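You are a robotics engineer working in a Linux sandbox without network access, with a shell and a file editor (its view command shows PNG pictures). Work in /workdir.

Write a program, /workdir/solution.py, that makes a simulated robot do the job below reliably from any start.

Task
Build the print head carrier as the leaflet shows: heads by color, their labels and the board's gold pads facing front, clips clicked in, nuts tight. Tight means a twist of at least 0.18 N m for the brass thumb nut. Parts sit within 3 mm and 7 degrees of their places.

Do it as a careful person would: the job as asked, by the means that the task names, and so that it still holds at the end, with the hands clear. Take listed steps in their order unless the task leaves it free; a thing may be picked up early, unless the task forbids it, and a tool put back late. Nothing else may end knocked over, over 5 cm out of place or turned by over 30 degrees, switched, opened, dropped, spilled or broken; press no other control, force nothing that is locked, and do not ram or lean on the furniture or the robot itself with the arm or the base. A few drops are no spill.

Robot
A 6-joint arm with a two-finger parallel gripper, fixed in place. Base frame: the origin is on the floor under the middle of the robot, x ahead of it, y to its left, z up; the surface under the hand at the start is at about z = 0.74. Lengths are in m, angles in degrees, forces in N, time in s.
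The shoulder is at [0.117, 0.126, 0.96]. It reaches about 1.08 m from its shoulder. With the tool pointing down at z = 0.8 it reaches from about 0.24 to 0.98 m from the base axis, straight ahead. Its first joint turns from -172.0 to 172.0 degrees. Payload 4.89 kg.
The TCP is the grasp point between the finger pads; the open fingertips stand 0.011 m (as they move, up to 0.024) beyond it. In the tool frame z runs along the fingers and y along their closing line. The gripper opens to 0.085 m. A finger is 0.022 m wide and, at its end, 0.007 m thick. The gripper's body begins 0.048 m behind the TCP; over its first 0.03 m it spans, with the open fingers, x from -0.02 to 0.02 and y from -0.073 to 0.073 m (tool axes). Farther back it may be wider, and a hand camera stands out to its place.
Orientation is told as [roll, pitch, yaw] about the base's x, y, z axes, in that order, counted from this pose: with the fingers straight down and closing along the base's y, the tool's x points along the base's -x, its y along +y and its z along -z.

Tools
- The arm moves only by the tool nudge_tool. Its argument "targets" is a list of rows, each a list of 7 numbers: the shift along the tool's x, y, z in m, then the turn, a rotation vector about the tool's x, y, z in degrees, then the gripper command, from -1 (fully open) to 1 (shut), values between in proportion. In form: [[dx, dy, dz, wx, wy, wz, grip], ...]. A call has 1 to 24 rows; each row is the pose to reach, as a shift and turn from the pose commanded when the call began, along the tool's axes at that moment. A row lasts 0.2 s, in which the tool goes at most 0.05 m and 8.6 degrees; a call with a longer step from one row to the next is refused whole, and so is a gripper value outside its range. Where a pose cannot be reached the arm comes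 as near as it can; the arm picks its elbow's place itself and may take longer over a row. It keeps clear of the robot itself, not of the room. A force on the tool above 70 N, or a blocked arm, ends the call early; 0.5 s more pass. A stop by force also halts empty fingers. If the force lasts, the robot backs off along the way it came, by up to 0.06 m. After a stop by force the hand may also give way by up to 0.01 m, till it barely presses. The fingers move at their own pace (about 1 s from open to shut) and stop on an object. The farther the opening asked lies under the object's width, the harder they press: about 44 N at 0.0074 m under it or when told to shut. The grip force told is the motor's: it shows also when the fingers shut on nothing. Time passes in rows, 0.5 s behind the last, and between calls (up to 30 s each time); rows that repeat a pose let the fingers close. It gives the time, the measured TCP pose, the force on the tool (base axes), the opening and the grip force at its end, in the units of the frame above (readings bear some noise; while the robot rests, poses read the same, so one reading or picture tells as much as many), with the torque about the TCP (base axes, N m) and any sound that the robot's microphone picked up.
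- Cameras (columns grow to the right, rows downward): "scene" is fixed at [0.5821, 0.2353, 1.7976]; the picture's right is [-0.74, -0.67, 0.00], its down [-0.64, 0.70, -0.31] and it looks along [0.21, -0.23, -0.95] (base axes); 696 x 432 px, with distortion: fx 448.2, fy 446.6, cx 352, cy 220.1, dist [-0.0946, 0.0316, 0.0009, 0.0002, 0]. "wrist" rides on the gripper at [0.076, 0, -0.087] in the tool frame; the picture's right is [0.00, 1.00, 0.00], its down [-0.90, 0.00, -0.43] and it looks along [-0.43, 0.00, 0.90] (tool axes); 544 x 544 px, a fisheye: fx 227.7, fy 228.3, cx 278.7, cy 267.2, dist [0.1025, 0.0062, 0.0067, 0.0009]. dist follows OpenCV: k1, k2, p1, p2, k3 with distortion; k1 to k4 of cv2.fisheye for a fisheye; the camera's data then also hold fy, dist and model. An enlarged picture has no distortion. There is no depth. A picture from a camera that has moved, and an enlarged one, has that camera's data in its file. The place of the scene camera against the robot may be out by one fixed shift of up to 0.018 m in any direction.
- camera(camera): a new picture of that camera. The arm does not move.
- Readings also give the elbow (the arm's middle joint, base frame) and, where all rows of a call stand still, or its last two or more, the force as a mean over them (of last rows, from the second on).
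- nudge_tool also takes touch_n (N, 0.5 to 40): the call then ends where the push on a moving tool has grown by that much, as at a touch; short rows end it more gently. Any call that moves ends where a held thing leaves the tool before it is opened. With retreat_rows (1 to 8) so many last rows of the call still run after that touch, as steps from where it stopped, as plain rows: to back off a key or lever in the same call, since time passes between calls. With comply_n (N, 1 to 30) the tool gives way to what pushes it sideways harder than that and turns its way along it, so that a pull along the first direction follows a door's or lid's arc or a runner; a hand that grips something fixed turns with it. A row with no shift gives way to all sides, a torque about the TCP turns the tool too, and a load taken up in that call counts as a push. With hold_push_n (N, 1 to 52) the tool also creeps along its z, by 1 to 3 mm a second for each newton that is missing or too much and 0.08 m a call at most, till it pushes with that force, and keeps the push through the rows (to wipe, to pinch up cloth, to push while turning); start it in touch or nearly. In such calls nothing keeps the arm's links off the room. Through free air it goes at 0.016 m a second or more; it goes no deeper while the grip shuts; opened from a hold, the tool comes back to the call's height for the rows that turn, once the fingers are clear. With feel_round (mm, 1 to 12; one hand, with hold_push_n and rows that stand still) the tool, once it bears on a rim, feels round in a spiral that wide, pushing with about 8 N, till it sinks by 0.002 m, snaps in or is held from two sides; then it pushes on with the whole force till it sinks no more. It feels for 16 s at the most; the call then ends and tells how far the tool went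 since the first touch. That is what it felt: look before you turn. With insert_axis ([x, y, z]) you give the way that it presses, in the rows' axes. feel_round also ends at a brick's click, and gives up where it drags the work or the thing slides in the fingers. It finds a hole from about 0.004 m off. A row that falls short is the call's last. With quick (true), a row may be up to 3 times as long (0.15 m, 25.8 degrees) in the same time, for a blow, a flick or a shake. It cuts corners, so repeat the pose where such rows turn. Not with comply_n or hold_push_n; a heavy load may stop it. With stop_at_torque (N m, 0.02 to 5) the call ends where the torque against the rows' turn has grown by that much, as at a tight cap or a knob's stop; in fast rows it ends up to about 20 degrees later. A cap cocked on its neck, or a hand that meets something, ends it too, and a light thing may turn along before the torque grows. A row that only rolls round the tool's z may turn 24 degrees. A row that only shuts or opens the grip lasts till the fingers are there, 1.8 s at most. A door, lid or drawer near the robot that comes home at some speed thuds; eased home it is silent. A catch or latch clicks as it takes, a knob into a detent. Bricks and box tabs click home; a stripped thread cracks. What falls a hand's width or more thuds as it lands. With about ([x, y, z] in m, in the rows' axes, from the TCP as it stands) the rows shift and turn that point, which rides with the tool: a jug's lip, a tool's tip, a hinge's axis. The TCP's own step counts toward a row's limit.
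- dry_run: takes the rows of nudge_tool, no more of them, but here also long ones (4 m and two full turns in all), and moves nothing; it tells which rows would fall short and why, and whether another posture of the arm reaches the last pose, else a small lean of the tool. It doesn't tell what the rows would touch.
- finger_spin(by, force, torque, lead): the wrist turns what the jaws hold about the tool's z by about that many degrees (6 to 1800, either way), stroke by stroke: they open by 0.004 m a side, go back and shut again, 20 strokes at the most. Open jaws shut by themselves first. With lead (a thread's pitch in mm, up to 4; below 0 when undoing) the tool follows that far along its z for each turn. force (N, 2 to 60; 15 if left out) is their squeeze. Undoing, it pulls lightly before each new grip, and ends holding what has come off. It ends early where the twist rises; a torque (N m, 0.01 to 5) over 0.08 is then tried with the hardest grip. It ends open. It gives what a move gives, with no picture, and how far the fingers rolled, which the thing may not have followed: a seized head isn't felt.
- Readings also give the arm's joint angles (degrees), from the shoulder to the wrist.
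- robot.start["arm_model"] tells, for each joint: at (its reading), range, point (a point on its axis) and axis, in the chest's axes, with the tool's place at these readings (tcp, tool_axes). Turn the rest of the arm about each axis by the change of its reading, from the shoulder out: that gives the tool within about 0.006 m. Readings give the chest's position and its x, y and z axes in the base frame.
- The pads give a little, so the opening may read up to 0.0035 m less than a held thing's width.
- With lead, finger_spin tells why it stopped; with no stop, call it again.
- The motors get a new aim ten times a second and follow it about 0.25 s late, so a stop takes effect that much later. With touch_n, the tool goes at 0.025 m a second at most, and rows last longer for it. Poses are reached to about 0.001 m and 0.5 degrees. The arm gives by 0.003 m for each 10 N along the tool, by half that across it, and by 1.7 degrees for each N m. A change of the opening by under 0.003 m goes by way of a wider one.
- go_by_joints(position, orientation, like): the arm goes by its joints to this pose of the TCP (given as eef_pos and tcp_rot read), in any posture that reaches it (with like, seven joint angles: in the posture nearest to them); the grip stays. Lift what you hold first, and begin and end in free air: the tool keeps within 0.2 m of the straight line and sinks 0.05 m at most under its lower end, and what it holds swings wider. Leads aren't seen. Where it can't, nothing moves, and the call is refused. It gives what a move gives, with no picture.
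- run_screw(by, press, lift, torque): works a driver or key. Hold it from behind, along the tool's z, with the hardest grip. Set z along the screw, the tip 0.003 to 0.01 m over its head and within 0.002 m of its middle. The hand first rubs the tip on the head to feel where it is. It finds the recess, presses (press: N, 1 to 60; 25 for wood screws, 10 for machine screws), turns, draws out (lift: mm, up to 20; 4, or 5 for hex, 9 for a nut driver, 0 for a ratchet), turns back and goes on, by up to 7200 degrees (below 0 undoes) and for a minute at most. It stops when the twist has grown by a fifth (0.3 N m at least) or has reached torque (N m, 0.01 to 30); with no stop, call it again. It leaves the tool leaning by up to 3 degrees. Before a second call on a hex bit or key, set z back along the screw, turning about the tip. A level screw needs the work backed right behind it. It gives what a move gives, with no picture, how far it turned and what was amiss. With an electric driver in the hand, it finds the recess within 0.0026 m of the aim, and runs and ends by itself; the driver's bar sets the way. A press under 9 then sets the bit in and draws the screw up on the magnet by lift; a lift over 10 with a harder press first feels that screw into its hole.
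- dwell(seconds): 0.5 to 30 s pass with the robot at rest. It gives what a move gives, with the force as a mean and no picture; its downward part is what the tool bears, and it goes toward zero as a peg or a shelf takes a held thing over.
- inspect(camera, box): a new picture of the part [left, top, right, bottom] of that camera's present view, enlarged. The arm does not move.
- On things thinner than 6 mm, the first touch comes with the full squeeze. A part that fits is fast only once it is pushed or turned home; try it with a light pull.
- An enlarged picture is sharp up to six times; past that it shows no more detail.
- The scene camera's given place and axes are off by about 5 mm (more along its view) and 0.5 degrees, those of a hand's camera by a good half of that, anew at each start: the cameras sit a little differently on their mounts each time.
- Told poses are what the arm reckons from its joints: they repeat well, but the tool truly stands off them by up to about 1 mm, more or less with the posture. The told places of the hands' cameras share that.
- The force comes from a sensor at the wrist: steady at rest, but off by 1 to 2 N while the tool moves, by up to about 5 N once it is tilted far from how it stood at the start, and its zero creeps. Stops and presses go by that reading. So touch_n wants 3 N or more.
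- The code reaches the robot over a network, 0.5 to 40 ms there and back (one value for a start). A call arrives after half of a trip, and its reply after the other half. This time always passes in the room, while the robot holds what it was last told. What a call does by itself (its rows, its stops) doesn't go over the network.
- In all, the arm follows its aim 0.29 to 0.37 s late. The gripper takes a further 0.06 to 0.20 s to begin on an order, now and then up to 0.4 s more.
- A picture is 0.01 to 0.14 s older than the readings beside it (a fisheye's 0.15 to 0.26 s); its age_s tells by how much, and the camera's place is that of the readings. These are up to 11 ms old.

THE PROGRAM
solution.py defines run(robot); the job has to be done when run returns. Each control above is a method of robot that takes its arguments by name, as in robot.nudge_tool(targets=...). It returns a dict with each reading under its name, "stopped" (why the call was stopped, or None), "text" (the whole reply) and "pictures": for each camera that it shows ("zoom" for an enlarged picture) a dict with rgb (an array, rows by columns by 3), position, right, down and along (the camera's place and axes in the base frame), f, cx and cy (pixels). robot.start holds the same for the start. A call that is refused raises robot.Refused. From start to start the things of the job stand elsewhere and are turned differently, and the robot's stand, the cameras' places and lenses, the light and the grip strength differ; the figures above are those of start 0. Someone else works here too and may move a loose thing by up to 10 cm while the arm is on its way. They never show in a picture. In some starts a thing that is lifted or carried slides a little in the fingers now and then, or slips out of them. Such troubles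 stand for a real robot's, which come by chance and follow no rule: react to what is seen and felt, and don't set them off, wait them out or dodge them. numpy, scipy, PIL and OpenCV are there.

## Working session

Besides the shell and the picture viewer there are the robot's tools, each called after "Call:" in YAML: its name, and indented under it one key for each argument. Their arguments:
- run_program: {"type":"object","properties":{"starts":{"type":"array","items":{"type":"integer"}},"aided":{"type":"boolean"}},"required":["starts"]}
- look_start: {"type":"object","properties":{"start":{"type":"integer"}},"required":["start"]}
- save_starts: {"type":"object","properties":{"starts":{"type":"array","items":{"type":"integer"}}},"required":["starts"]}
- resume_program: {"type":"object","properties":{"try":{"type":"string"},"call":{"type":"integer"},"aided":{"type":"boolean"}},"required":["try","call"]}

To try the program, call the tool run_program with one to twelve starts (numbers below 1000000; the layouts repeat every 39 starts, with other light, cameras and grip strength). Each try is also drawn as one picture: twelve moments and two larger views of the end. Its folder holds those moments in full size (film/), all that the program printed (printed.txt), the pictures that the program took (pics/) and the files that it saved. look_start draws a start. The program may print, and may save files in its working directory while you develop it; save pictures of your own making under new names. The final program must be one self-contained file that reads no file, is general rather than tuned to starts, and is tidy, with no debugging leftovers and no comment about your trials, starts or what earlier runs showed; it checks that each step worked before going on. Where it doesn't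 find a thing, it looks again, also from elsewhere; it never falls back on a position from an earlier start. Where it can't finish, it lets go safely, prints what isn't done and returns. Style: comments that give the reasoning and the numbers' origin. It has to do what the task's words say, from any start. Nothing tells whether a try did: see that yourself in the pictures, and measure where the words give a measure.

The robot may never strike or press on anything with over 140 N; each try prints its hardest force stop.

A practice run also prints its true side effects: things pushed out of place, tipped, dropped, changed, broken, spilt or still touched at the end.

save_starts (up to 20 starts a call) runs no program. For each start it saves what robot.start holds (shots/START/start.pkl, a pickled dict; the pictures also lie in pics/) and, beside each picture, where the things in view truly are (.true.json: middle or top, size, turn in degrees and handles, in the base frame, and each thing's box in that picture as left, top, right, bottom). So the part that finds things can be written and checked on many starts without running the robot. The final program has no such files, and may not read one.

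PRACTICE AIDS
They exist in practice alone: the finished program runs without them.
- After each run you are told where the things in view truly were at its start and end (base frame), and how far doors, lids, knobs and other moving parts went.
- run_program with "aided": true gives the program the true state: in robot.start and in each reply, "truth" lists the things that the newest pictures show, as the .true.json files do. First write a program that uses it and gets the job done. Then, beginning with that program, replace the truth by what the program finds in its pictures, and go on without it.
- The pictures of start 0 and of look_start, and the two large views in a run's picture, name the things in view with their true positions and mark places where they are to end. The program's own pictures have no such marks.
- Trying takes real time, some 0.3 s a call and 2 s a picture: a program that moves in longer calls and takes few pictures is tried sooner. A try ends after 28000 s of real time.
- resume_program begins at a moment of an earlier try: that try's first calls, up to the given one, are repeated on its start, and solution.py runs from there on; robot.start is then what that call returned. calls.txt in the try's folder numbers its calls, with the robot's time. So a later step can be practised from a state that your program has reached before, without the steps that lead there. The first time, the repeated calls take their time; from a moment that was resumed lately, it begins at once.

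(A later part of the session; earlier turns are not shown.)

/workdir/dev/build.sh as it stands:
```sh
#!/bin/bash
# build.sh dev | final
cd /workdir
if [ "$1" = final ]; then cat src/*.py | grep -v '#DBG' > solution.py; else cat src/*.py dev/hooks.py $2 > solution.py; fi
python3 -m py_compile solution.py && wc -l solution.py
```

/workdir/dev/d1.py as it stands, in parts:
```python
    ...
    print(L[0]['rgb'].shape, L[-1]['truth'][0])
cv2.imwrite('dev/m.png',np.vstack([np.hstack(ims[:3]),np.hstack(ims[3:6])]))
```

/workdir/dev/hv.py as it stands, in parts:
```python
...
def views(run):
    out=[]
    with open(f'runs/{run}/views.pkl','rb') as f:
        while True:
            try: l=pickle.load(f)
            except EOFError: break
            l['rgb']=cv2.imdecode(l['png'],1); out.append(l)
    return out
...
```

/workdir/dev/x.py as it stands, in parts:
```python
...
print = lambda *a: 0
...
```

```bash
cd /workdir; cat src/60_bench.py
```

```text
# ---------------------------------------------------------------------------
# What stands on the bench, and where that leaves room for the hand
# ---------------------------------------------------------------------------

TRAVEL = TABLE + 118  # the lowest point of hand and part on the way: over the finished carrier
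SURE = 0.65  # a true sighting mostly has more merit than this, a false one hardly ever


class Bench:
    """The carrier with what is fitted so far, the loose parts, and the fixed things around."""

    def __init__(self, carrier):
        self.carrier, self.fitted, self.parts = carrier, [], []
        self.fixtures = [(CARRIER, carrier)]
        self.upset = False  # once something has fallen, parts may lie any way up

    def rests(self, kind):
        if kind is BOARD and not any(shape is STAND for shape, _ in self.fixtures):
            return [IN_STAND]
        return kind.rests if self.upset else kind.rests[:1]

    def wanted(self, kind):
        return sum(seat.kind is kind and seat not in self.fitted for seat in SEATS)

    def lacks(self, kind, merit=0.0):
        """Whether a part of this kind is yet to be seen, or to be seen that well."""
        return sum(part.kind is kind and part.merit > merit for part in self.parts) < self.wanted(kind)

    def doubtful(self, kind):
        return [part for part in self.parts if part.kind is kind and part.merit <= SURE]

    def standing(self):
        """Shapes and poses of all that isn't loose."""
        return self.fixtures + [(seat.kind.shape, self.carrier @ seat.frame) for seat in self.fitted]

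    def obstacles(self, *but):
        return Solid.join([shape.at(frame) for shape, frame in self.standing()]
                          + [part.solid for part in self.parts if part not in but]
                          + [Solid.of([WALL], self.carrier)])

    def open_pixels(self, view):
        """The pixels of a view in which a loose part can show."""
        pixels = np.dstack(np.meshgrid(*(np.arange(n) for n in view.rgb.shape[1::-1])))
        x, y, _ = moved(inv(self.carrier), view.on_plane(pixels, TABLE)).transpose(2, 0, 1)
        taken = sum(view.cover(shape, frame) for shape, frame in self.standing())
        taken += view.cover(Shape.of(hand_boxes(view.opening)[:4]), view.camera @ inv(MOUNT))
        return (taken == 0) & (x > BENCH[0]) & (x < BENCH[1]) & (y > BENCH[2]) & (y < BENCH[3])

    def update(self, views):
        """Takes in what the views show of the loose parts; gives the parts seen in them.

        Sightings are taken best first, as long as they don't overlap. What was seen earlier
        counts for less than a good new sighting, and less still if it should have shown now.
        """
        fresh, kinds = [], dict.fromkeys(seat.kind for seat in SEATS if seat not in self.fitted)
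        for view in views:
            allowed = self.open_pixels(view)
            # Kinds of a vague colour come last, when what is plainly something else is ruled out.
            for kind in sorted(kinds, key=lambda k: (k is FELT) + (k.colour in ("felt", "black", "bronze"))):
                for part in spot_parts(view, kind, self.rests(kind), allowed):
                    if part.merit > (0.15 if self.upset else 0.35):  # one that leans fits badly
                        fresh.append(part)
                    if part.merit > 0.75:
                        allowed = allowed & (view.cover(part.rest.shape, part.frame) == 0)
        for part in self.parts:
            shown = any(v.inside(v.project(moved(part.frame, part.rest.shape.points))).all() for v in views)
            part.merit = min(part.merit, 0.5 if shown else 0.68)
        sightings, self.parts = sorted(fresh + self.parts, key=lambda p: -p.merit), []
        for part in sightings:
            if self.lacks(part.kind) and part.solid.gap(self.obstacles()) > -3:
                self.parts.append(part)
        return [part for part in self.parts if part in fresh]


class Grasp:
    """The tool's pose in a part's frame as it takes it and as it then holds it."""

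    def __init__(self, taking, holding, width, cost, span=None):
        self.taking, self.holding, self.width, self.cost = taking, holding, width, cost
        self.span = span or width  # the opening that just clears the part as it lies


class Load:
    """A part in the fingers, with its pose in the tool frame and the way up it was taken."""

    def __init__(self, kind, rest, held, width):
        self.kind, self.shape, self.rest, self.held, self.width = kind, kind.shape, rest, held, width

    @property
    def points(self):
        return moved(self.held, self.shape.points)

    @property
    def thin(self):
        """Whether it is the board, held by its faces."""
        return self.width < 5

    @property
    def hanging(self):
        return max(30, self.points[:, 2].max())


def grasps(kind, rest, tips, leans, tilts=(0,), offsets=(0,), ends=True):
    """Ways to take a resting part with the lowest corner of the pads `tips` over its underside.

    A lean turns the tool about the closing line, so the pads still lie flat on the part; it
    gains reach. A tilt leans it across that line, and the part rocks over as the pads close.
    """
    floor = moved(rest.frame, kind.shape.points)[:, 2].min()
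    round_part = kind is NUT and rest.tipped != 1
    pad = np.array(list(itertools.product(range(-10, 11, 2), [0], range(-1, -37, -2))))  # 4 mm2 each
    for yaw in kind.turns if round_part else (0, 180, 90, 270):
        box = moved(rest.frame if round_part else turn(Z, -yaw) @ rest.frame, corners(kind.hold))
        middle, (length, width, _), top = box.mean(0), np.ptp(box, axis=0), box[:, 2].max()
        height = (floor + tips + min(top, floor + tips + 30)) / 2
        outer = (length / 2 - 14, 14 - length / 2) if ends and length > 50 else ()
        for lean, along in itertools.product(leans, (*offsets, *outer)) if width < 60 else ():
            sine, cosine = abs(np.sin(np.radians(lean))), np.cos(np.radians(lean))
            grip = shift(middle[0] + along, middle[1], height)
            for tilt in tilts:
                # The pads are 22 mm wide; a tilt lowers one of them, as they stand 12 mm open.
                depth = (height - floor - tips - 11 * sine - abs(np.radians(tilt)) * (width / 2 + 9)) / cosine
                tip = turn(Y, -lean) @ DOWN @ shift(0, 0, depth)
                area = 4 * (abs(moved(grip @ tip, pad) - middle) <= np.ptp(box, axis=0) / 2).all(1).sum()
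                if area >= 40:
                    frame, tool = inv(rest.frame) @ turn(Z, yaw) @ grip, tip @ shift(0, 0, -fingertip(width))
                    cost = (abs(lean) / 5 + abs(tilt) + 400 / area + 5 * (along in outer)
                            + 3 * (yaw % 180 != 0 and not round_part))
                    yield Grasp(frame @ turn(X, tilt) @ tool, frame @ tool, width, cost)


# A board that has fallen flat is taken by its long edges and laid on the bays, with its top edge
# 17 mm out over their front wall; its middle is then still 6 mm behind the wall's face.
ON_BAYS = shift(0, -30.3, BAY_RIM + 2) @ turn(X, 90)


def upending_grasps(part):
    """Ways to take a flat board by the faces of its overhanging top, from 25 degrees above level.

    As the pads close, they tip it up about its foot. It may be pushed away by some mm before the
    upper pad meets it, so the fingers go 5 mm deeper than they are then taken to hold it.
    """
    span = 2 + 2 * BOARD.shape.size[2] * np.sin(np.radians(25))
    for grasp in grasps(BOARD, BOARD.rests[0], 35, (0, 10, -10, 20, -20), ends=False):
        taking = turn(X, -25 * np.sign(part.frame[2, 1])) @ shift(0, 0, -5) @ grasp.holding
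        yield Grasp(taking, grasp.holding, grasp.width, grasp.cost, span)


class Planner:
    """Finds poses and ways that the arm reaches and that keep it clear of everything."""

    def __init__(self, arm, bench):
        self.arm, self.bench = arm, bench

    def room(self, tool, opening, obstacles, load=None):
        """The least gap between the arm's end and the obstacles; below 0 also if out of reach."""
        if self.arm.spare(tool) < 3:
            return -100.0
        solids = [Solid.of(hand_boxes(opening), tool), self.arm.links(tool)]
        if load:
            solids.append(load.shape.at(tool @ load.held))
        solid = Solid.join(solids)
        return min(solid.gap(obstacles, 12), 3 * (solid.lowest() - TABLE))

    def within_reach(self, tool):
        """The pose, drawn towards the shoulder and turned off the roll's stop as far as need be."""
        inward = unit((self.arm.base - tool[:3, 3]) * [1, 1, 0])
        for _ in range(60):
            roll = self.arm.roll(tool)
            if abs(roll) > self.arm.roll_limit - 0.5:
                tool = tool @ turn(Z, -np.sign(roll))
            elif -100 < self.arm.spare(tool) < 6:
                tool = shift(4 * inward) @ tool
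            else:
                break
        return tool

    def way_up(self, tool, hanging, straight=16.0):
        """From a grasp up to where the hand travels, with a part `hanging` so far below the TCP."""
        up = Z - tool[2, 1] * tool[:3, 1]  # at first along the pads, in case they are tilted
        first = shift(straight * up / max(up[2], 0.1)) @ tool
        rise = max(TRAVEL + hanging - first[2, 3], 10)
        return [first, self.within_reach(shift(rise * (Z - tool[:3, 2] * [0.7, 0.7, 0])) @ first)]

    def way_room(self, stations, opening, obstacles, load=None, step=25.0):
        poses = [p for a, b in zip(stations, stations[1:]) for p in self.arm.between(a, b, step, 20)]
        least = np.inf
        for tool in poses:
            least = min(least, self.room(tool, opening, obstacles, load))
            if least < 0:
                break
        return least

    def grasp_room(self, tool, width, obstacles):
        """The room at a grasp and on the way to it, and the opening to come with."""
        best = (self.room(tool, width, obstacles), width + 6)
        if best[0] > 0:
            way = [tool, tool] + self.way_up(tool, 30)
            best = max((min(best[0], self.way_room(way, width + extra, obstacles), extra / 2 - 1),
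                        width + extra) for extra in (7, 14))
        return best

    def detour(self, start, goal, load):
        """A station by which a load goes round things rather than over them, lest it fall on one."""
        obstacles, radius = self.bench.obstacles(), max(load.shape.size[:2]) / 2 + 12
        a, b = (moved(tool @ load.held, load.shape.middle) for tool in (start, goal))
        best = (np.inf,)
        for x, y in itertools.product(range(-200, 201, 40), repeat=2):
            via = (a + b) / 2 + [x, y, 0]
            cost = sum(norm(via - end) * (1 + 8 * obstacles.beneath(np.linspace(end, via, 20), radius).mean())
                       for end in (a, b))
            best = min(best, (cost, x, y))
        way = self.arm.between(start, goal, norm(goal[:3, 3] - start[:3, 3]) / 39.5 + 1e-6, 360)
        return self.within_reach(shift(*best[1:], 0) @ way[len(way) // 2])

    def route(self, start, goal, opening, load=None):
        """Stations from start to goal: straight if that is clear, else nearer to the robot and higher."""
        obstacles, best = self.bench.obstacles(), (-np.inf, [goal])
        inward = [unit((self.bench.carrier[:3, 3] - [250, 0, 0] - p[:3, 3]) * [1, 1, 0]) for p in (start, goal)]
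        ways = [[self.detour(start, goal, load)], []] if load else [[]]
        ways += [[self.within_reach(shift(back * way + up * Z) @ p) for p, way in zip((start, goal), inward)]
                 for back, up in ((0, 40), (60, 30), (120, 60), (200, 80))]
        for way in ways:
            room = self.way_room([start, *way, goal], opening, obstacles, load, 40)
            if room > best[0] + 1:
                best = (room, [*way, goal])
            if room > 8:
                break
        return best[1]

    def look_pose(self, part, now, tried=()):
        """A pose from which the camera sees two sides of the part, aslant and unhidden."""
        obstacles, others = self.bench.obstacles(), self.bench.obstacles(part)
        points, options = moved(part.frame, part.rest.shape.points), []
        for yaw, lean in itertools.product(range(0, 360, 15), (0, 10, 20, 30)):
            axes = tool_pose((0, 0, 0), yaw, lean)
            sight = (axes @ MOUNT)[:3, :3] @ unit(np.array([0, -0.07, 1]))  # just above the fingers
            eye = part.middle - sight * (TRAVEL + 105 - part.middle[2]) / -sight[2]
            tool = shift(eye - (axes @ MOUNT)[:3, 3]) @ axes
            if self.arm.spare(tool) < 6:
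                continue
            facing = abs(sight @ part.spot[:3, :2])
            cost = (-100 * min(*facing, 0.25) + lean / 6 + abs(self.arm.roll(tool) - self.arm.roll(now)) / 40
                    + sum(max(0, 20 - apart(tool, other)[1] / 4) for other in tried))
            options.append((cost, len(options), tool, eye))
        best = None
        for cost, _, tool, eye in sorted(options)[:40]:
            cost += 60 * others.hides(eye, points).mean()
            if (best is None or cost < best[0]) and self.room(tool, FULL_OPENING, obstacles) > 8:
                best = (cost, tool)
        return best[1] if best else now

    def backdrop(self, tool, load):
        """A pose near this one in which the camera sees the held part against the bare bench."""
        obstacles, best = self.bench.obstacles(), None
        eye = moved(tool, MOUNT[:3, 3])
        grown = corners(np.c_[load.shape.low - 4, load.shape.high + 4].ravel())
        rays = moved(tool @ load.held, (grown[:, None] + grown[None]).reshape(-1, 3) / 2) - eye
        behind = eye + rays * (TABLE - eye[2]) / rays[:, 2:]
        for x, y in itertools.product(range(-160, 161, 40), range(-280, 1, 40)):
            way = self.bench.carrier[:3, :2] @ [x, y]
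            cost = (norm(way) + 1500 * obstacles.hides(eye + way, behind + way).mean()
                    + 150 * obstacles.beneath(eye + rays + way, 8).mean())
            if ((best is None or cost < best[0])
                    and self.room(shift(way) @ tool, load.width, obstacles, load) > 8):
                best = (cost, shift(way) @ tool)
        return best[1] if best else tool

    def direct(self, part, seat, *ignored):
        """The best grasp that serves both on the bench and at the seat: (grasp, opening, goal)."""
        kind, obstacles, best = part.kind, self.bench.obstacles(part, *ignored), None
        if part.rest.tipped:
            options = upending_grasps(part) if kind is BOARD else ()
        elif kind is BOARD:  # it can't well be set down and taken anew, so any grasp has to do
            options = grasps(kind, part.rest, kind.tips[0], (0, 10, -10, 20, -20, 30, -30), range(-24, 25, 3))
        else:
            options = grasps(kind, part.rest, kind.tips[0], (0,) if kind is NUT else (0, 8, -8, 15, -15))
        for grasp in sorted(options, key=lambda g: g.cost):
            if best and grasp.cost > best[0]:
                break
            room, opening = self.grasp_room(part.frame @ grasp.taking, grasp.span, obstacles)
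            for yaw in kind.turns if room > 1.5 else ():
                goal = self.bench.carrier @ seat.frame @ turn(Z, yaw)
                tool = goal @ grasp.holding
                # The fingers that spin a nut have to stay clear of the cover's grip.
                if kind is NUT and abs(tool[:3, 1] @ self.bench.carrier[:3, 1]) < 0.95:
                    continue
                there = self.way_room([tool, tool] + self.way_up(tool, 60, seat.entry + 8), grasp.width + 6,
                                      obstacles)
                cost = grasp.cost + 2 * max(0, 5 - room) + max(0, 3 - there) + abs(self.arm.roll(tool)) / 90
                if there > 0.5 and (best is None or cost < best[0]):
                    best = (cost, grasp, opening, goal)
        return best and best[1:]

    def free_frames(self, rest, near, obstacles):
        """Poses to rest in, well within reach and with room all round, the nearest first."""
        radius, spots = max(rest.shape.size) / 2 + 30, []
        for x, y in itertools.product(range(-400, 301, 35), range(-320, 41, 35)):
            place = moved(self.bench.carrier, [x, y, 0])
            if 430 < norm((place - self.arm.base)[:2]) < 830:
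                room = Solid.of([centred(2 * radius, 2 * radius, 0, 60)], shift(place)).gap(obstacles, 40)
                if room > 0:
                    spots.append((norm(place - near) - 6 * room, *place[:2]))
        return [on_table(x, y, heading(self.bench.carrier) + yaw) @ rest.frame
                for _, x, y in sorted(spots)[:24:3] for yaw in (0, 90, -90, 180)]

    def place_for(self, frames, holding, width, obstacles):
        """The first of the poses at which the hand has room to set a part down."""
        return next((f for f in frames if self.grasp_room(f @ holding, width, obstacles)[0] > 1.2), None)

    def restage(self, part, *ignored):
        """How to move a part to a better place: (grasp, opening, its new pose, how it then rests).

        A toppled part is righted on the way by a quarter turn about the closing line: the tool
        takes it leaning one way and sets it down leaning the other.
        """
        kind, obstacles = part.kind, self.bench.obstacles(part, *ignored)
        if kind is BOARD and not part.rest.tipped:
            return None
        rests = [r for r in kind.rests if r.tipped == part.rest.tipped - 1 and kind is not BOARD and not part.raised]
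        for rest in rests + [part.rest]:
            if rest is part.rest:
                ways = range(-50, 51, 10), (0,) if kind is BOARD else (0, 8, -8, 14, -14, 20, -20), (0,)
            else:
                ways = (35, -35, 45, -45, 55, -55, 63, -63), (0,), range(-9, 10, 3)
            if kind is BOARD and not part.raised:
                frames = [self.bench.carrier @ ON_BAYS @ turn(Z, 0 if part.frame[2, 1] > 0 else 180)]
            else:
                frames = self.free_frames(rest, part.middle, obstacles)
            lowest = 0.5 if kind is BOARD else 3 if part.rest.tipped == 1 or part.raised else kind.tips[1]
            options = [grasp for extra in ((0, 4, 8, 13, 25, 40) if part.raised else (0, 5))
                       for grasp in grasps(kind, part.rest, lowest + extra, *ways)]
            takeable = []
            for grasp in sorted(options, key=lambda g: g.cost):
                hand = Solid.of(hand_boxes(grasp.width + 2), rest.frame @ grasp.holding)
                if (abs((rest.frame @ grasp.holding)[2, 1]) > 0.01 or hand.lowest() < lowest / 2
                        or hand.gap(kind.shape.at(rest.frame)) < 0):
                    continue
                tool = part.frame @ grasp.taking
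                room, opening = self.grasp_room(tool, grasp.width, obstacles)
                if room > 1.2:
                    cost = grasp.cost + 2 * max(0, 5 - room) + abs(self.arm.roll(tool)) / 90 + 20 * tool[2, 2]
                    takeable.append((cost, grasp, opening))
                if len(takeable) > 12:
                    break
            for _, grasp, opening in sorted(takeable, key=itemgetter(0)):
                frame = self.place_for(frames, grasp.holding, grasp.width, obstacles)
                if frame is not None:
                    return grasp, opening, frame, rest
        return None

    def blocker(self, part, seat):
        """The neighbour to move out of the way of a part that can't be taken."""
        near = sorted((p for p in self.bench.parts if p is not part), key=lambda p: norm(p.middle - part.middle))
        movable = [p for p in near[:5] if self.restage(p)]
        return next((p for p in movable if self.direct(part, seat, p) or self.restage(part, p)),
                    movable[0] if movable else None)
```

```bash
cd /workdir; (cat dev/drop2.py; echo "DROP = lambda seat: 'seat'; ONLY = None; FLAT=False") > dev/x.py; dev/build.sh dev dev/x.py
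```

```text
1969 solution.py
```

Call:
run_program:
  starts: [53,54]
  aided: true

```text
start 53: the program ran to its end; ended at 1135 s after 393 calls; force stops 0; side effects: pc bearing2 on the floor; picture: runs/027_start53/film.png
truly, at the start (base frame, m): rod bearing middle [0.621, 0.458, 0.75], turned 139.0 degrees; rod bearing middle [0.938, 0.174, 0.75], turned 82.0 degrees; oil felt middle [0.885, 0.434, 0.75], turned -156.0 degrees; bearing cover middle [0.951, 0.288, 0.749], turned 91.0 degrees; contact board middle [0.807, 0.399, 0.769], turned -103.0 degrees; brass thumb nut middle [0.835, 0.531, 0.748], turned -81.0 degrees; brass thumb nut middle [0.896, 0.355, 0.748], turned -63.0 degrees; encoder fork middle [0.866, -0.035, 0.753], turned 164.0 degrees; line sensor middle [0.966, 0.137, 0.754], turned -164.0 degrees; cable clamp middle [0.846, -0.082, 0.752], turned -124.0 degrees; belt anchor middle [0.8, -0.323, 0.751], turned 72.0 degrees; black print head middle [0.678, 0.055, 0.772], turned 142.0 degrees; cyan print head middle [0.692, -0.024, 0.772], turned -90.0 degrees; magenta print head middle [0.854, -0.173, 0.772], turned -121.0 degrees; yellow print head middle [0.772, -0.166, 0.772], turned -94.0 degrees; latch bar middle [0.731, -0.224, 0.747], turned 6.0 degrees
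truly, at the end (base frame, m): rod bearing middle [0.833, 0.143, 0.774], turned 90.0 degrees; rod bearing middle [0.196, 1.022, 0.009], turned 143.0 degrees; oil felt middle [0.833, 0.115, 0.774], turned -90.0 degrees; bearing cover middle [0.951, 0.288, 0.749], turned 91.0 degrees; contact board middle [0.807, 0.399, 0.769], turned -103.0 degrees; brass thumb nut middle [0.835, 0.531, 0.748], turned -81.0 degrees; brass thumb nut middle [0.896, 0.355, 0.748], turned -63.0 degrees; encoder fork middle [0.866, -0.035, 0.753], turned 164.0 degrees; line sensor middle [0.966, 0.137, 0.754], turned -164.0 degrees; cable clamp middle [0.846, -0.082, 0.752], turned -124.0 degrees; belt anchor middle [0.8, -0.323, 0.751], turned 72.0 degrees; black print head middle [0.678, 0.055, 0.772], turned 142.0 degrees; cyan print head middle [0.692, -0.024, 0.772], turned -90.0 degrees; magenta print head middle [0.854, -0.173, 0.772], turned -121.0 degrees; yellow print head middle [0.772, -0.166, 0.772], turned -94.0 degrees; latch bar middle [0.731, -0.224, 0.747], turned 6.0 degrees

start 54: the program ran to its end; ended at 1724 s after 445 calls; force stops 0; side effects: none; picture: runs/027_start54/film.png
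truly, at the start (base frame, m): rod bearing middle [0.69, 0.045, 0.75], turned 18.0 degrees; rod bearing middle [0.727, 0.385, 0.75], turned 58.0 degrees; oil felt middle [0.71, 0.121, 0.75], turned 3.0 degrees; bearing cover middle [1.022, 0.063, 0.749], turned -102.0 degrees; contact board middle [1.02, 0.322, 0.769], turned -77.0 degrees; brass thumb nut middle [0.856, 0.329, 0.748], turned -177.0 degrees; brass thumb nut middle [0.818, 0.399, 0.748], turned -75.0 degrees; encoder fork middle [0.846, 0.26, 0.753], turned 70.0 degrees; line sensor middle [0.987, -0.086, 0.754], turned -104.0 degrees; cable clamp middle [0.841, -0.229, 0.752], turned -77.0 degrees; belt anchor middle [1.045, -0.124, 0.751], turned -98.0 degrees; black print head middle [0.89, -0.095, 0.772], turned 60.0 degrees; cyan print head middle [0.749, -0.125, 0.772], turned -113.0 degrees; magenta print head middle [0.676, -0.202, 0.772], turned -132.0 degrees; yellow print head middle [0.741, -0.275, 0.772], turned -78.0 degrees; latch bar middle [0.885, -0.385, 0.747], turned 144.0 degrees
truly, at the end (base frame, m): bearing cover middle [0.883, 0.064, 0.793], turned -91.0 degrees; contact board middle [1.02, 0.322, 0.769], turned -77.0 degrees; brass thumb nut middle [0.883, 0.119, 0.798], turned 62.0 degrees; brass thumb nut middle [0.882, 0.011, 0.798], turned -94.0 degrees; encoder fork middle [0.846, 0.26, 0.753], turned 70.0 degrees; line sensor middle [0.987, -0.086, 0.754], turned -104.0 degrees; cable clamp middle [0.841, -0.229, 0.752], turned -77.0 degrees; belt anchor middle [1.045, -0.124, 0.751], turned -98.0 degrees; black print head middle [0.89, -0.095, 0.772], turned 60.0 degrees; cyan print head middle [0.749, -0.125, 0.772], turned -113.0 degrees; magenta print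 head middle [0.676, -0.202, 0.772], turned -132.0 degrees; yellow print head middle [0.741, -0.275, 0.772], turned -78.0 degrees; latch bar middle [0.885, -0.385, 0.747], turned 144.0 degrees
```

```bash
cd /workdir; for s in 53 54; do echo "--- $s"; cat runs/027_start$s/printed.txt; grep -v -E "bias|^ \[|pic |oriented|in hand|seat \[|gripped|down 0 0|direct" runs/027_start$s/dbg.txt | cut -c1-170 | tail -70; done
```

```text
--- 53
  37 calibrate [ 1.82 1.52 -0.21 -1.38 0.62 0.9 0.06 -0.01 0.19] 0.90 [[ 0.24 0.05 -0.2 -0.3 0.08 0.14]
  37 carrier [808.91 115.58] -89.97
  86 survey missing []
  86 ===== rod bearing 44.80
  97 examine rod bearing [[0.93 0 [ 0.55 0.71 0. -0.38 0. ]]]
 129 LOST rod bearing [820.73 134.7 892.54] thud
 133 SETBACK the rod bearing slipped out of the fingers
 189 fallen [814.73 136.7 782. ] 0.87 [811.36 135.9 779.22] 0.65
 189 look round rod bearing 0.87 True 1 0.76 [ -0.64 0.9 0.22 180. 48. ]
 190 restage 10.70 25.00 [638.88 165.49 750. ] 1 1 [ 0.35 0.01 -0.94]
 221 travel stopped stopped in row 14: the held thing left the tool; the commanded pose is now the measured one [618.42 160.71 900.42]
 222 LOST rod bearing [619.72 160.11 899.72] thudthud
 227 SETBACK the rod bearing slipped out of the fingers
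 248 examine rod bearing [[0.94 0 [-0.85 0.78 0. -0.04 90. ]]]
 248 restage 1.23 34.00 [533.88 165.43 750. ] 1 1 [ 0. 0. -1.]
 275 set down [-0.26 -0.45 0.11 0. 0. -0.07] [-0.1 -0.7 0.4] stopped in row 7: the force on the tool changed by as much as was asked; the commanded pose now lies on the r
 284 examine rod bearing [[0.87 0 [ 0.27 0.51 0. 0.19 90. ]]]
 285 restage 1.23 34.00 [533.88 165.43 750. ] 1 1 [ 0. 0. -1.]
 309 set down [ 0. 0.75 -0.1 0.1 -0. -0.07] [-0.2 0.3 0.2] stopped in row 7: the force on the tool changed by as much as was asked; the commanded pose now lies on the row
 319 examine rod bearing [[0.89 0 [-1.06 0.54 0. -0.09 90. ]]]
 319 restage 1.23 34.00 [533.88 165.43 750. ] 1 1 [ 0. 0. -1.]
 343 set down [ 0.47 0.05 -0.1 -0.1 -0.1 0.13] [-0.1 -0.1 0.2] stopped in row 7: the force on the tool changed by as much as was asked; the commanded pose now lies on the
 354 examine rod bearing [[0.81 0 [-0.38 0.29 0. 0.08 90. ]]]
 354 restage 1.23 34.00 [533.88 165.43 750. ] 1 1 [ 0. 0. -1.]
 369 LOST rod bearing [523.73 165.31 887.81] thudthud
 371 SETBACK the rod bearing slipped out of the fingers
 408 look round rod bearing 0.00 False 0 1.00 [ -196. -1022. -9. -143. 90.]
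 494 survey missing [rod bearing rod bearing]
 558 look round rod bearing 0.00 False 0 1.00 [ -196. -1022. -9. -143. 90.]
 656 survey missing [rod bearing rod bearing]
 746 look round rod bearing 0.00 False 0 1.00 [ -196. -1022. -9. -143. 90.]
 837 survey missing [rod bearing rod bearing]
 915 fallen [714.91 -22.42 770. ] 0.00 [711.41 -30.45 763.68] -0.72
 915 look round rod bearing 0.00 False 0 1.00 [ -196. -1022. -9. -143. 90.]
 932 examine rod bearing [[0.93 0 [-0.66 1.01 0. 0.12 0. ]]]
 982 ===== oil felt 631.30
 994 examine oil felt [[0.79 0 [ -0.43 1.71 0. 179.13 0. ]]]
1020 LOST oil felt [826.71 136.01 894.7 ] 
1023 SETBACK the oil felt slipped out of the fingers
1075 fallen [832.71 118.01 786. ] 0.98 [832. 115.36 780.53] 0.57
1075 look round oil felt 0.98 True 1 0.70 [ 0. 0.36 0.53 179.04 125. ]
1075 restage 13.26 34.00 [628.87 175.48 747. ] 1 1 [-0.01 -0.43 -0.9 ]
1119 set down [ 0.11 0.19 -0.03 -0.18 -0.2 0.02] [ 1.5 -1.6 2.3] stopped in row 7: the force on the tool changed by as much as was asked; the commanded pose now lies on t
1130 examine oil felt [[0.81 1 [-0.07 0.74 0. 11.42 90. ]]]
1131 restage 11.35 34.00 [628.88 165.48 740. ] 1 0 [-0.57 0. -0.82]
1173 set down [-0.2 -0.34 -0.15 0.39 0.2 0.07] [ 0.4 2.4 -2.3] stopped in row 9: the force on the tool changed by as much as was asked; the commanded pose now lies on the
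1181 examine oil felt [[0.86 0 [-0.17 0.66 0. 0.16 0. ]]]
1221 ===== rod bearing 833.60
1289 survey missing [rod bearing rod bearing]
1369 fallen [830.91 141.58 790. ] 0.00 [830.76 144.41 772.58] 0.22
1372 fallen [834.91 145.58 754. ] 0.00 [834.8 144.92 772.13] -0.84
1375 fallen [834.91 165.58 750. ] 0.00 [833.51 146.13 771.96] -0.26
1375 look round rod bearing 0.00 False 0 1.00 [ -196. -1022. -9. -143. 90.]
1469 survey missing [rod bearing rod bearing]
1555 fallen [830.91 141.58 790. ] 0.00 [830.96 147.16 767.26] -0.03
1557 fallen [834.91 145.58 754. ] 0.00 [833.78 146.23 770.95] 0.01
1560 fallen [830.91 145.58 810. ] 0.00 [830.53 145.45 771.71] 0.95
1560 look round rod bearing 0.00 False 0 1.00 [ -196. -1022. -9. -143. 90.]
1647 survey missing [rod bearing rod bearing]
1735 fallen [830.91 141.58 790. ] 0.00 [831.65 142.48 772.61] -0.99
1739 fallen [834.91 145.58 754. ] 0.00 [834.64 142.03 770.91] -0.87
1741 fallen [834.91 165.58 750. ] 0.00 [830.51 145.03 773.17] -0.96
1741 look round rod bearing 0.00 False 0 1.00 [ -196. -1022. -9. -143. 90.]
--- 54
 288 ===== oil felt 199.60
 297 examine oil felt [[0.70 0 [ 0.86 -0.45 0. 0.08 0. ]]]
 318 LOST oil felt [873.56 54.55 892.28] 
 320 SETBACK the oil felt slipped out of the fingers
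 374 fallen [875.56 56.55 790. ] 0.94 [873.75 55.2 783.37] 1.00
 374 look round oil felt 0.94 True 0 1.00 [ 0.75 -0.8 0.37 -0.08 0. ]
 375 restage 4.82 28.00 [680.46 149.87 740. ] 0 0 [-0.01 0.01 -1. ]
 401 set down [-0.28 -0.14 -0.17 -0.2 0. -0.04] [0.7 0. 0.2] stopped in row 6: the force on the tool changed by as much as was asked; the commanded pose now lies on the r
 413 examine oil felt [[0.75 0 [ 0.79 -0.25 0. -179.96 0. ]]]
 456 ===== rod bearing 350.70
 462 examine rod bearing [[0.94 0 [ 1.65 -1.53 0. -0.46 0. ]]]
 483 LOST rod bearing [881.46 49.43 893.16] 
 484 SETBACK the rod bearing slipped out of the fingers
 521 examine rod bearing [[0.70 0 [ 4.04 -1.26 -5. -54.42 90. ]]]
 536 examine rod bearing []
 561 examine rod bearing [[0.72 0 [ 4.2 3.25 -5. -54.54 90. ]]]
 562 restage 8.69 34.00 [680.15 19.87 749. ] 1 1 [-0.34 -0. -0.94]
 576 touch on way to grasp stopped in row 6: the force on the tool changed by as much as was asked; the commanded pose now lies on the row's line, as far along as the too
 577 SETBACK something was in the way of the rod bearing
 592 examine rod bearing [[0.70 0 [ 4.16 -2.36 -5. -45.74 90. ]]]
 616 examine rod bearing []
 647 examine rod bearing []
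 754 survey missing [bearing cover]
 793 examine rod bearing []
 832 examine rod bearing [[0.73 0 [ 4.55 -1.88 -5. -135.2 90. ]]]
 833 restage 8.69 34.00 [680.15 19.87 749. ] 1 1 [-0.34 -0. -0.94]
 873 set down [ 1.29 0.12 4.74 -0.05 0. -0.13] [-0.2 -1. -1.5] None
 882 examine rod bearing [[0.75 1 [ 0.73 -0.86 0. 164.66 90. ]]]
 882 restage 9.86 34.00 [680.13 9.87 740. ] 1 0 [-0.57 -0. -0.82]
 921 set down [-0.47 0.36 0.57 0.01 0.33 -0.04] [-0.5 -1. -1. ] stopped in row 8: the force on the tool changed by as much as was asked; the commanded pose now lies on th
 935 examine rod bearing [[0.88 0 [ 1.5 -0.89 0. 179.92 0. ]]]
 987 ===== bearing cover 698.40
1054 survey missing []
1081 examine bearing cover [[0.92 0 [ -0.31 -0.15 0. -179.7 0. ]]]
1109 travel stopped None [926.74 70.81 891.89]
1112 SETBACK the arm was stopped on its way
1133 set down [-0.24 0.76 0.56 -0.03 0.04 -0.04] [ 0. 0.3 -0.3] stopped in row 8: the force on the tool changed by as much as was asked; the commanded pose now lies on th
1142 examine bearing cover [[0.80 0 [ 0.9 -0.37 0. -0.06 0. ]]]
1188 ===== brass thumb nut 843.30
1192 examine brass thumb nut [[0.90 0 [ 0.73 -0.12 0. -93. 0. ]] [0.87 0 [ 1.31 0.6 0. 90. 0. ]]]
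1214 LOST brass thumb nut [892.45 116.91 889.48] 
1216 SETBACK the brass thumb nut slipped out of the fingers
1234 examine brass thumb nut [[0.88 0 [ 1.44 -0.94 0. -178.91 0. ]]]
1275 on stud 7.79
1356 spun 960.00 None [883.84 118.71 825.58]
1456 spun 1860.00 None [883.64 118.41 826.08]
1517 spun 2166.00 the twist at the wrist rose to the torque asked for [883.54 118.91 824.98]
1534 margin 1.00 the twist at the wrist rose to the torque asked for
1541 ===== brass thumb nut 1099.40
1547 examine brass thumb nut [[0.84 0 [ 0.29 2.23 0. 104.48 180. ]]]
1547 restage 3.79 39.60 [750.8 289.71 740. ] 0 0 [-0.17 0. -0.98]
1598 set down [-0.06 0.32 0.27 -0.02 0.04 -0.24] [ 0.1 0.5 -0.9] stopped in row 8: the force on the tool changed by as much as was asked; the commanded pose now lies on t
1611 examine brass thumb nut [[0.87 0 [ 2.54 -1.62 0. -149.95 180. ]]]
1622 examine brass thumb nut [[0.81 2 [ 1.51 -0.12 0. -49.77 180. ]]]
1660 LOST brass thumb nut [891.94 10.91 889.38] 
1664 SETBACK the brass thumb nut slipped out of the fingers
1684 examine brass thumb nut [[0.93 0 [ -1.12 1.41 0. 146.29 180. ]]]
1684 restage 3.79 39.60 [680.13 9.87 740. ] 0 0 [-0.17 0. -0.98]
1724 set down [ 0.01 -0.44 0.6 0.11 -0.18 0.16] [ 0.3 0.2 -0.3] stopped in row 8: the force on the tool changed by as much as was asked; the commanded pose now lies on th
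1734 examine brass thumb nut [[0.77 2 [-204.69 -111.55 -50. -62.01 0. ]]]
1745 examine brass thumb nut [[0.82 2 [-204.87 -111.22 -50. -61.98 0. ]]]
1794 on stud 2.70
1837 spun 60.00 the grip shut on nothing [883.34 10.91 826.49]
1921 spun 1150.00 None [883.64 9.61 826.89]
2014 spun 2050.00 None [883.44 10.91 827.29]
2099 spun 2950.00 None [882.84 10.41 827.29]
2190 spun 3850.00 None [882.94 10.11 827.79]
2265 spun 4750.00 None [883.64 9.81 827.19]
2369 spun 5650.00 None [883.14 10.31 827.59]
2475 spun 6550.00 None [882.54 10.01 828.89]
```

```bash
cd /workdir
cat dev/hv.py; cat dev/load.py; grep -n -E "oriented|examine brass|pic .*look brass" runs/027_start54/dbg.txt | tail -22 | cut -c1-160;  grep -n -E "oriented|examine rod|pic .*look rod" runs/027_start53/dbg.txt | head -20 | cut -c1-200
```

```text
exec(open('dev/data.py').read())
def dbg(*a): pass
def views(run):
    out=[]
    with open(f'runs/{run}/views.pkl','rb') as f:
        while True:
            try: l=pickle.load(f)
            except EOFError: break
            l['rgb']=cv2.imdecode(l['png'],1); out.append(l)
    return out
def mv(l):
    v=mkview(l); v.camera=l['camera']; return v
CAL=pickle.load(open('dev/cal14.pkl','rb'))
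def mv14(run,l):
    v=mkview(l,CAL[run][1]); return v
def crop(v,pts,pad=12,size=400,im=None):
    px=v.project(pts); c=(px.max(0)+px.min(0))/2; h=np.ptp(px,axis=0).max()/2+pad; k=size/2/h
    M=np.float32([[k,0,size/2-k*c[0]],[0,k,size/2-k*c[1]]])
    if im is None: im=(255*(v.rgb/255.)**0.7).astype(np.uint8)[...,::-1].copy()
    return cv2.warpAffine(im,M,(size,size),flags=cv2.INTER_CUBIC),M
def over(v,shape,frame,pad=12,size=400,col=(0,255,0),lines=True):
    im,M=crop(v,moved(frame,shape.points),pad,size)
    if lines:
        e,o=shape.seen_from(moved(inv(frame),v.eye))
        for a,b in v.project(moved(frame,e))@M[:,:2].T+M[:,2]:
            cv2.line(im,tuple(int(x*8) for x in a),tuple(int(x*8) for x in b),col,1,cv2.LINE_AA,3)
    return im
import glob,pickle,json,sys,time
for f in sorted(glob.glob('/workdir/src/*.py')): exec(compile(open(f).read(),f,'exec'))
np.set_printoptions(precision=2,suppress=True,linewidth=200)
168:1193 oriented [[0 0.87 0.00] [2 0.43 -0.10]]
177:1232  pic 85 look brass thumb nut
178:1234 examine brass thumb nut [[0.88 0 [ 1.44 -0.94 0. -178.91 0. ]]]
179:1234 oriented [[0 0.87 0.00] [2 0.63 -0.09]]
196:1544  pic 90 look brass thumb nut
197:1547 examine brass thumb nut [[0.84 0 [ 0.29 2.23 0. 104.48 180. ]]]
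198:1547 oriented [[0 0.84 0.00] [2 0.77 -0.20]]
204:1608  pic 92 look brass thumb nut
205:1611 examine brass thumb nut [[0.87 0 [ 2.54 -1.62 0. -149.95 180. ]]]
206:1611 oriented [[0 0.83 0.00] [2 0.80 -0.07]]
207:1620  pic 93 look brass thumb nut
208:1622 examine brass thumb nut [[0.81 2 [ 1.51 -0.12 0. -49.77 180. ]]]
209:1623 oriented [[0 0.49 0.00] [2 0.81 -0.40]]
218:1681  pic 96 look brass thumb nut
219:1684 examine brass thumb nut [[0.93 0 [ -1.12 1.41 0. 146.29 180. ]]]
220:1684 oriented [[0 0.74 0.00] [2 0.77 -0.39]]
226:1732  pic 98 look brass thumb nut
227:1734 examine brass thumb nut [[0.77 2 [-204.69 -111.55 -50. -62.01 0. ]]]
228:1734 oriented [[0 0.56 0.00] [2 0.74 -0.20]]
229:1743  pic 99 look brass thumb nut
230:1745 examine brass thumb nut [[0.82 2 [-204.87 -111.22 -50. -61.98 0. ]]]
231:1745 oriented [[0 0.50 0.00] [2 0.76 -0.37]]
8:  95  pic 15 look rod bearing
9:  97 examine rod bearing [[0.93 0 [ 0.55 0.71 0. -0.38 0. ]]]
10:  97 oriented [[0 0.93 0.60] [0 0.43 -0.20]]
30: 244  pic 22 look rod bearing
31: 248 examine rod bearing [[0.94 0 [-0.85 0.78 0. -0.04 90. ]]]
32: 248 oriented [[0 0.94 -0.05] [0 0.66 0.02] [1 0.85 -0.20] [1 0.45 -0.03] [1 0.85 0.60] [1 0.36 -0.04] [1 0.46 -0.36] [1 0.46 -0.31] [1 0.46 -0.28] [1 0.46 -0.39] [2 0.85 0.10] [2 0.42 0.01]]
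38: 281  pic 24 look rod bearing
39: 284 examine rod bearing [[0.87 0 [ 0.27 0.51 0. 0.19 90. ]]]
40: 284 oriented [[0 0.87 -0.18] [0 0.57 -0.14] [1 0.78 -0.19] [1 0.31 -0.24] [1 0.78 0.60] [1 0.51 0.09] [1 0.36 -0.21] [1 0.35 -0.37] [1 0.35 -0.17] [1 0.38 -0.39] [2 0.78 0.13] [2 0.31 -0.11]]
46: 315  pic 26 look rod bearing
47: 319 examine rod bearing [[0.89 0 [-1.06 0.54 0. -0.09 90. ]]]
48: 319 oriented [[0 0.89 -0.20] [0 0.63 0.00] [1 0.80 -0.20] [1 0.37 -0.19] [1 0.80 0.60] [1 0.55 -0.05] [1 0.34 -0.16] [1 0.32 -0.36] [1 0.31 -0.29] [1 0.46 -0.40] [2 0.80 0.12] [2 0.37 -0.10]]
55: 350  pic 28 look rod bearing
56: 354 examine rod bearing [[0.81 0 [-0.38 0.29 0. 0.08 90. ]]]
57: 354 oriented [[0 0.81 -0.23] [0 0.59 -0.14] [1 0.73 -0.19] [1 0.53 -0.10] [1 0.73 0.60] [1 0.53 0.12] [1 0.34 -0.17] [1 0.35 -0.40] [1 0.35 -0.38] [1 0.36 -0.38] [2 0.73 0.02] [2 0.53 -0.18]]
92: 929  pic 73 look rod bearing
93: 932 examine rod bearing [[0.93 0 [-0.66 1.01 0. 0.12 0. ]]]
94: 933 oriented [[0 0.93 0.60] [0 0.55 -0.37] [1 0.83 -0.24] [1 0.50 -0.39] [1 0.83 -0.33] [1 0.47 -0.33] [1 0.25 -0.26] [1 0.25 -0.40] [1 0.43 -0.26] [1 0.25 -0.35] [2 0.83 -0.28] [2 0.50 -0.28]]
109: 994 oriented [[0 0.79 0.50] [1 0.73 -0.13] [1 0.73 -0.18] [2 0.71 0.10]]
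127:1130 oriented [[1 0.81 -0.36] [1 0.81 0.60] [1 0.81 -0.23] [1 0.81 -0.40]]
```

```bash
cd /workdir; cat > dev/n1.py <<'E'
exec(open('dev/hv.py').read())
L=views('027_start54')
ims=[]
for k in (85,90,92,93,96,98,99,101):
    if k>=len(L): continue
    l=L[k]; print(k,l['tag'],l['rgb'].shape)
    im=(255*(l['rgb']/255.)**0.7).astype(np.uint8)[...,::-1]
    h,w=im.shape[:2]; c=min(h,w)//4
    im=cv2.resize(im[h//2-c:h//2+c,w//2-c:w//2+c],(400,400),interpolation=cv2.INTER_CUBIC); cv2.putText(im,str(k),(5,20),0,0.7,(0,0,255),2); ims.append(im)
while len(ims)%4: ims.append(np.zeros_like(ims[0]))
cv2.imwrite('dev/m.png',np.vstack([np.hstack(ims[i:i+4]) for i in range(0,len(ims),4)]))
print([(i,l['tag']) for i,l in enumerate(L)][84:])
E
python3 dev/n1.py
```

```text
85 look brass thumb nut (544, 544, 3)
90 look brass thumb nut (544, 544, 3)
92 look brass thumb nut (544, 544, 3)
93 look brass thumb nut (544, 544, 3)
96 look brass thumb nut (544, 544, 3)
98 look brass thumb nut (544, 544, 3)
99 look brass thumb nut (544, 544, 3)
101 B (544, 544, 3)
[(84, 'round'), (85, 'look brass thumb nut'), (86, 'A'), (87, 'B'), (88, 'seat'), (89, 'done'), (90, 'look brass thumb nut'), (91, 'A'), (92, 'look brass thumb nut'), (93, 'look brass thumb nut'), (94, 'A'), (95, 'round'), (96, 'look brass thumb nut'), (97, 'A'), (98, 'look brass thumb nut'), (99, 'look brass thumb nut'), (100, 'A'), (101, 'B'), (102, 'seat')]
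```

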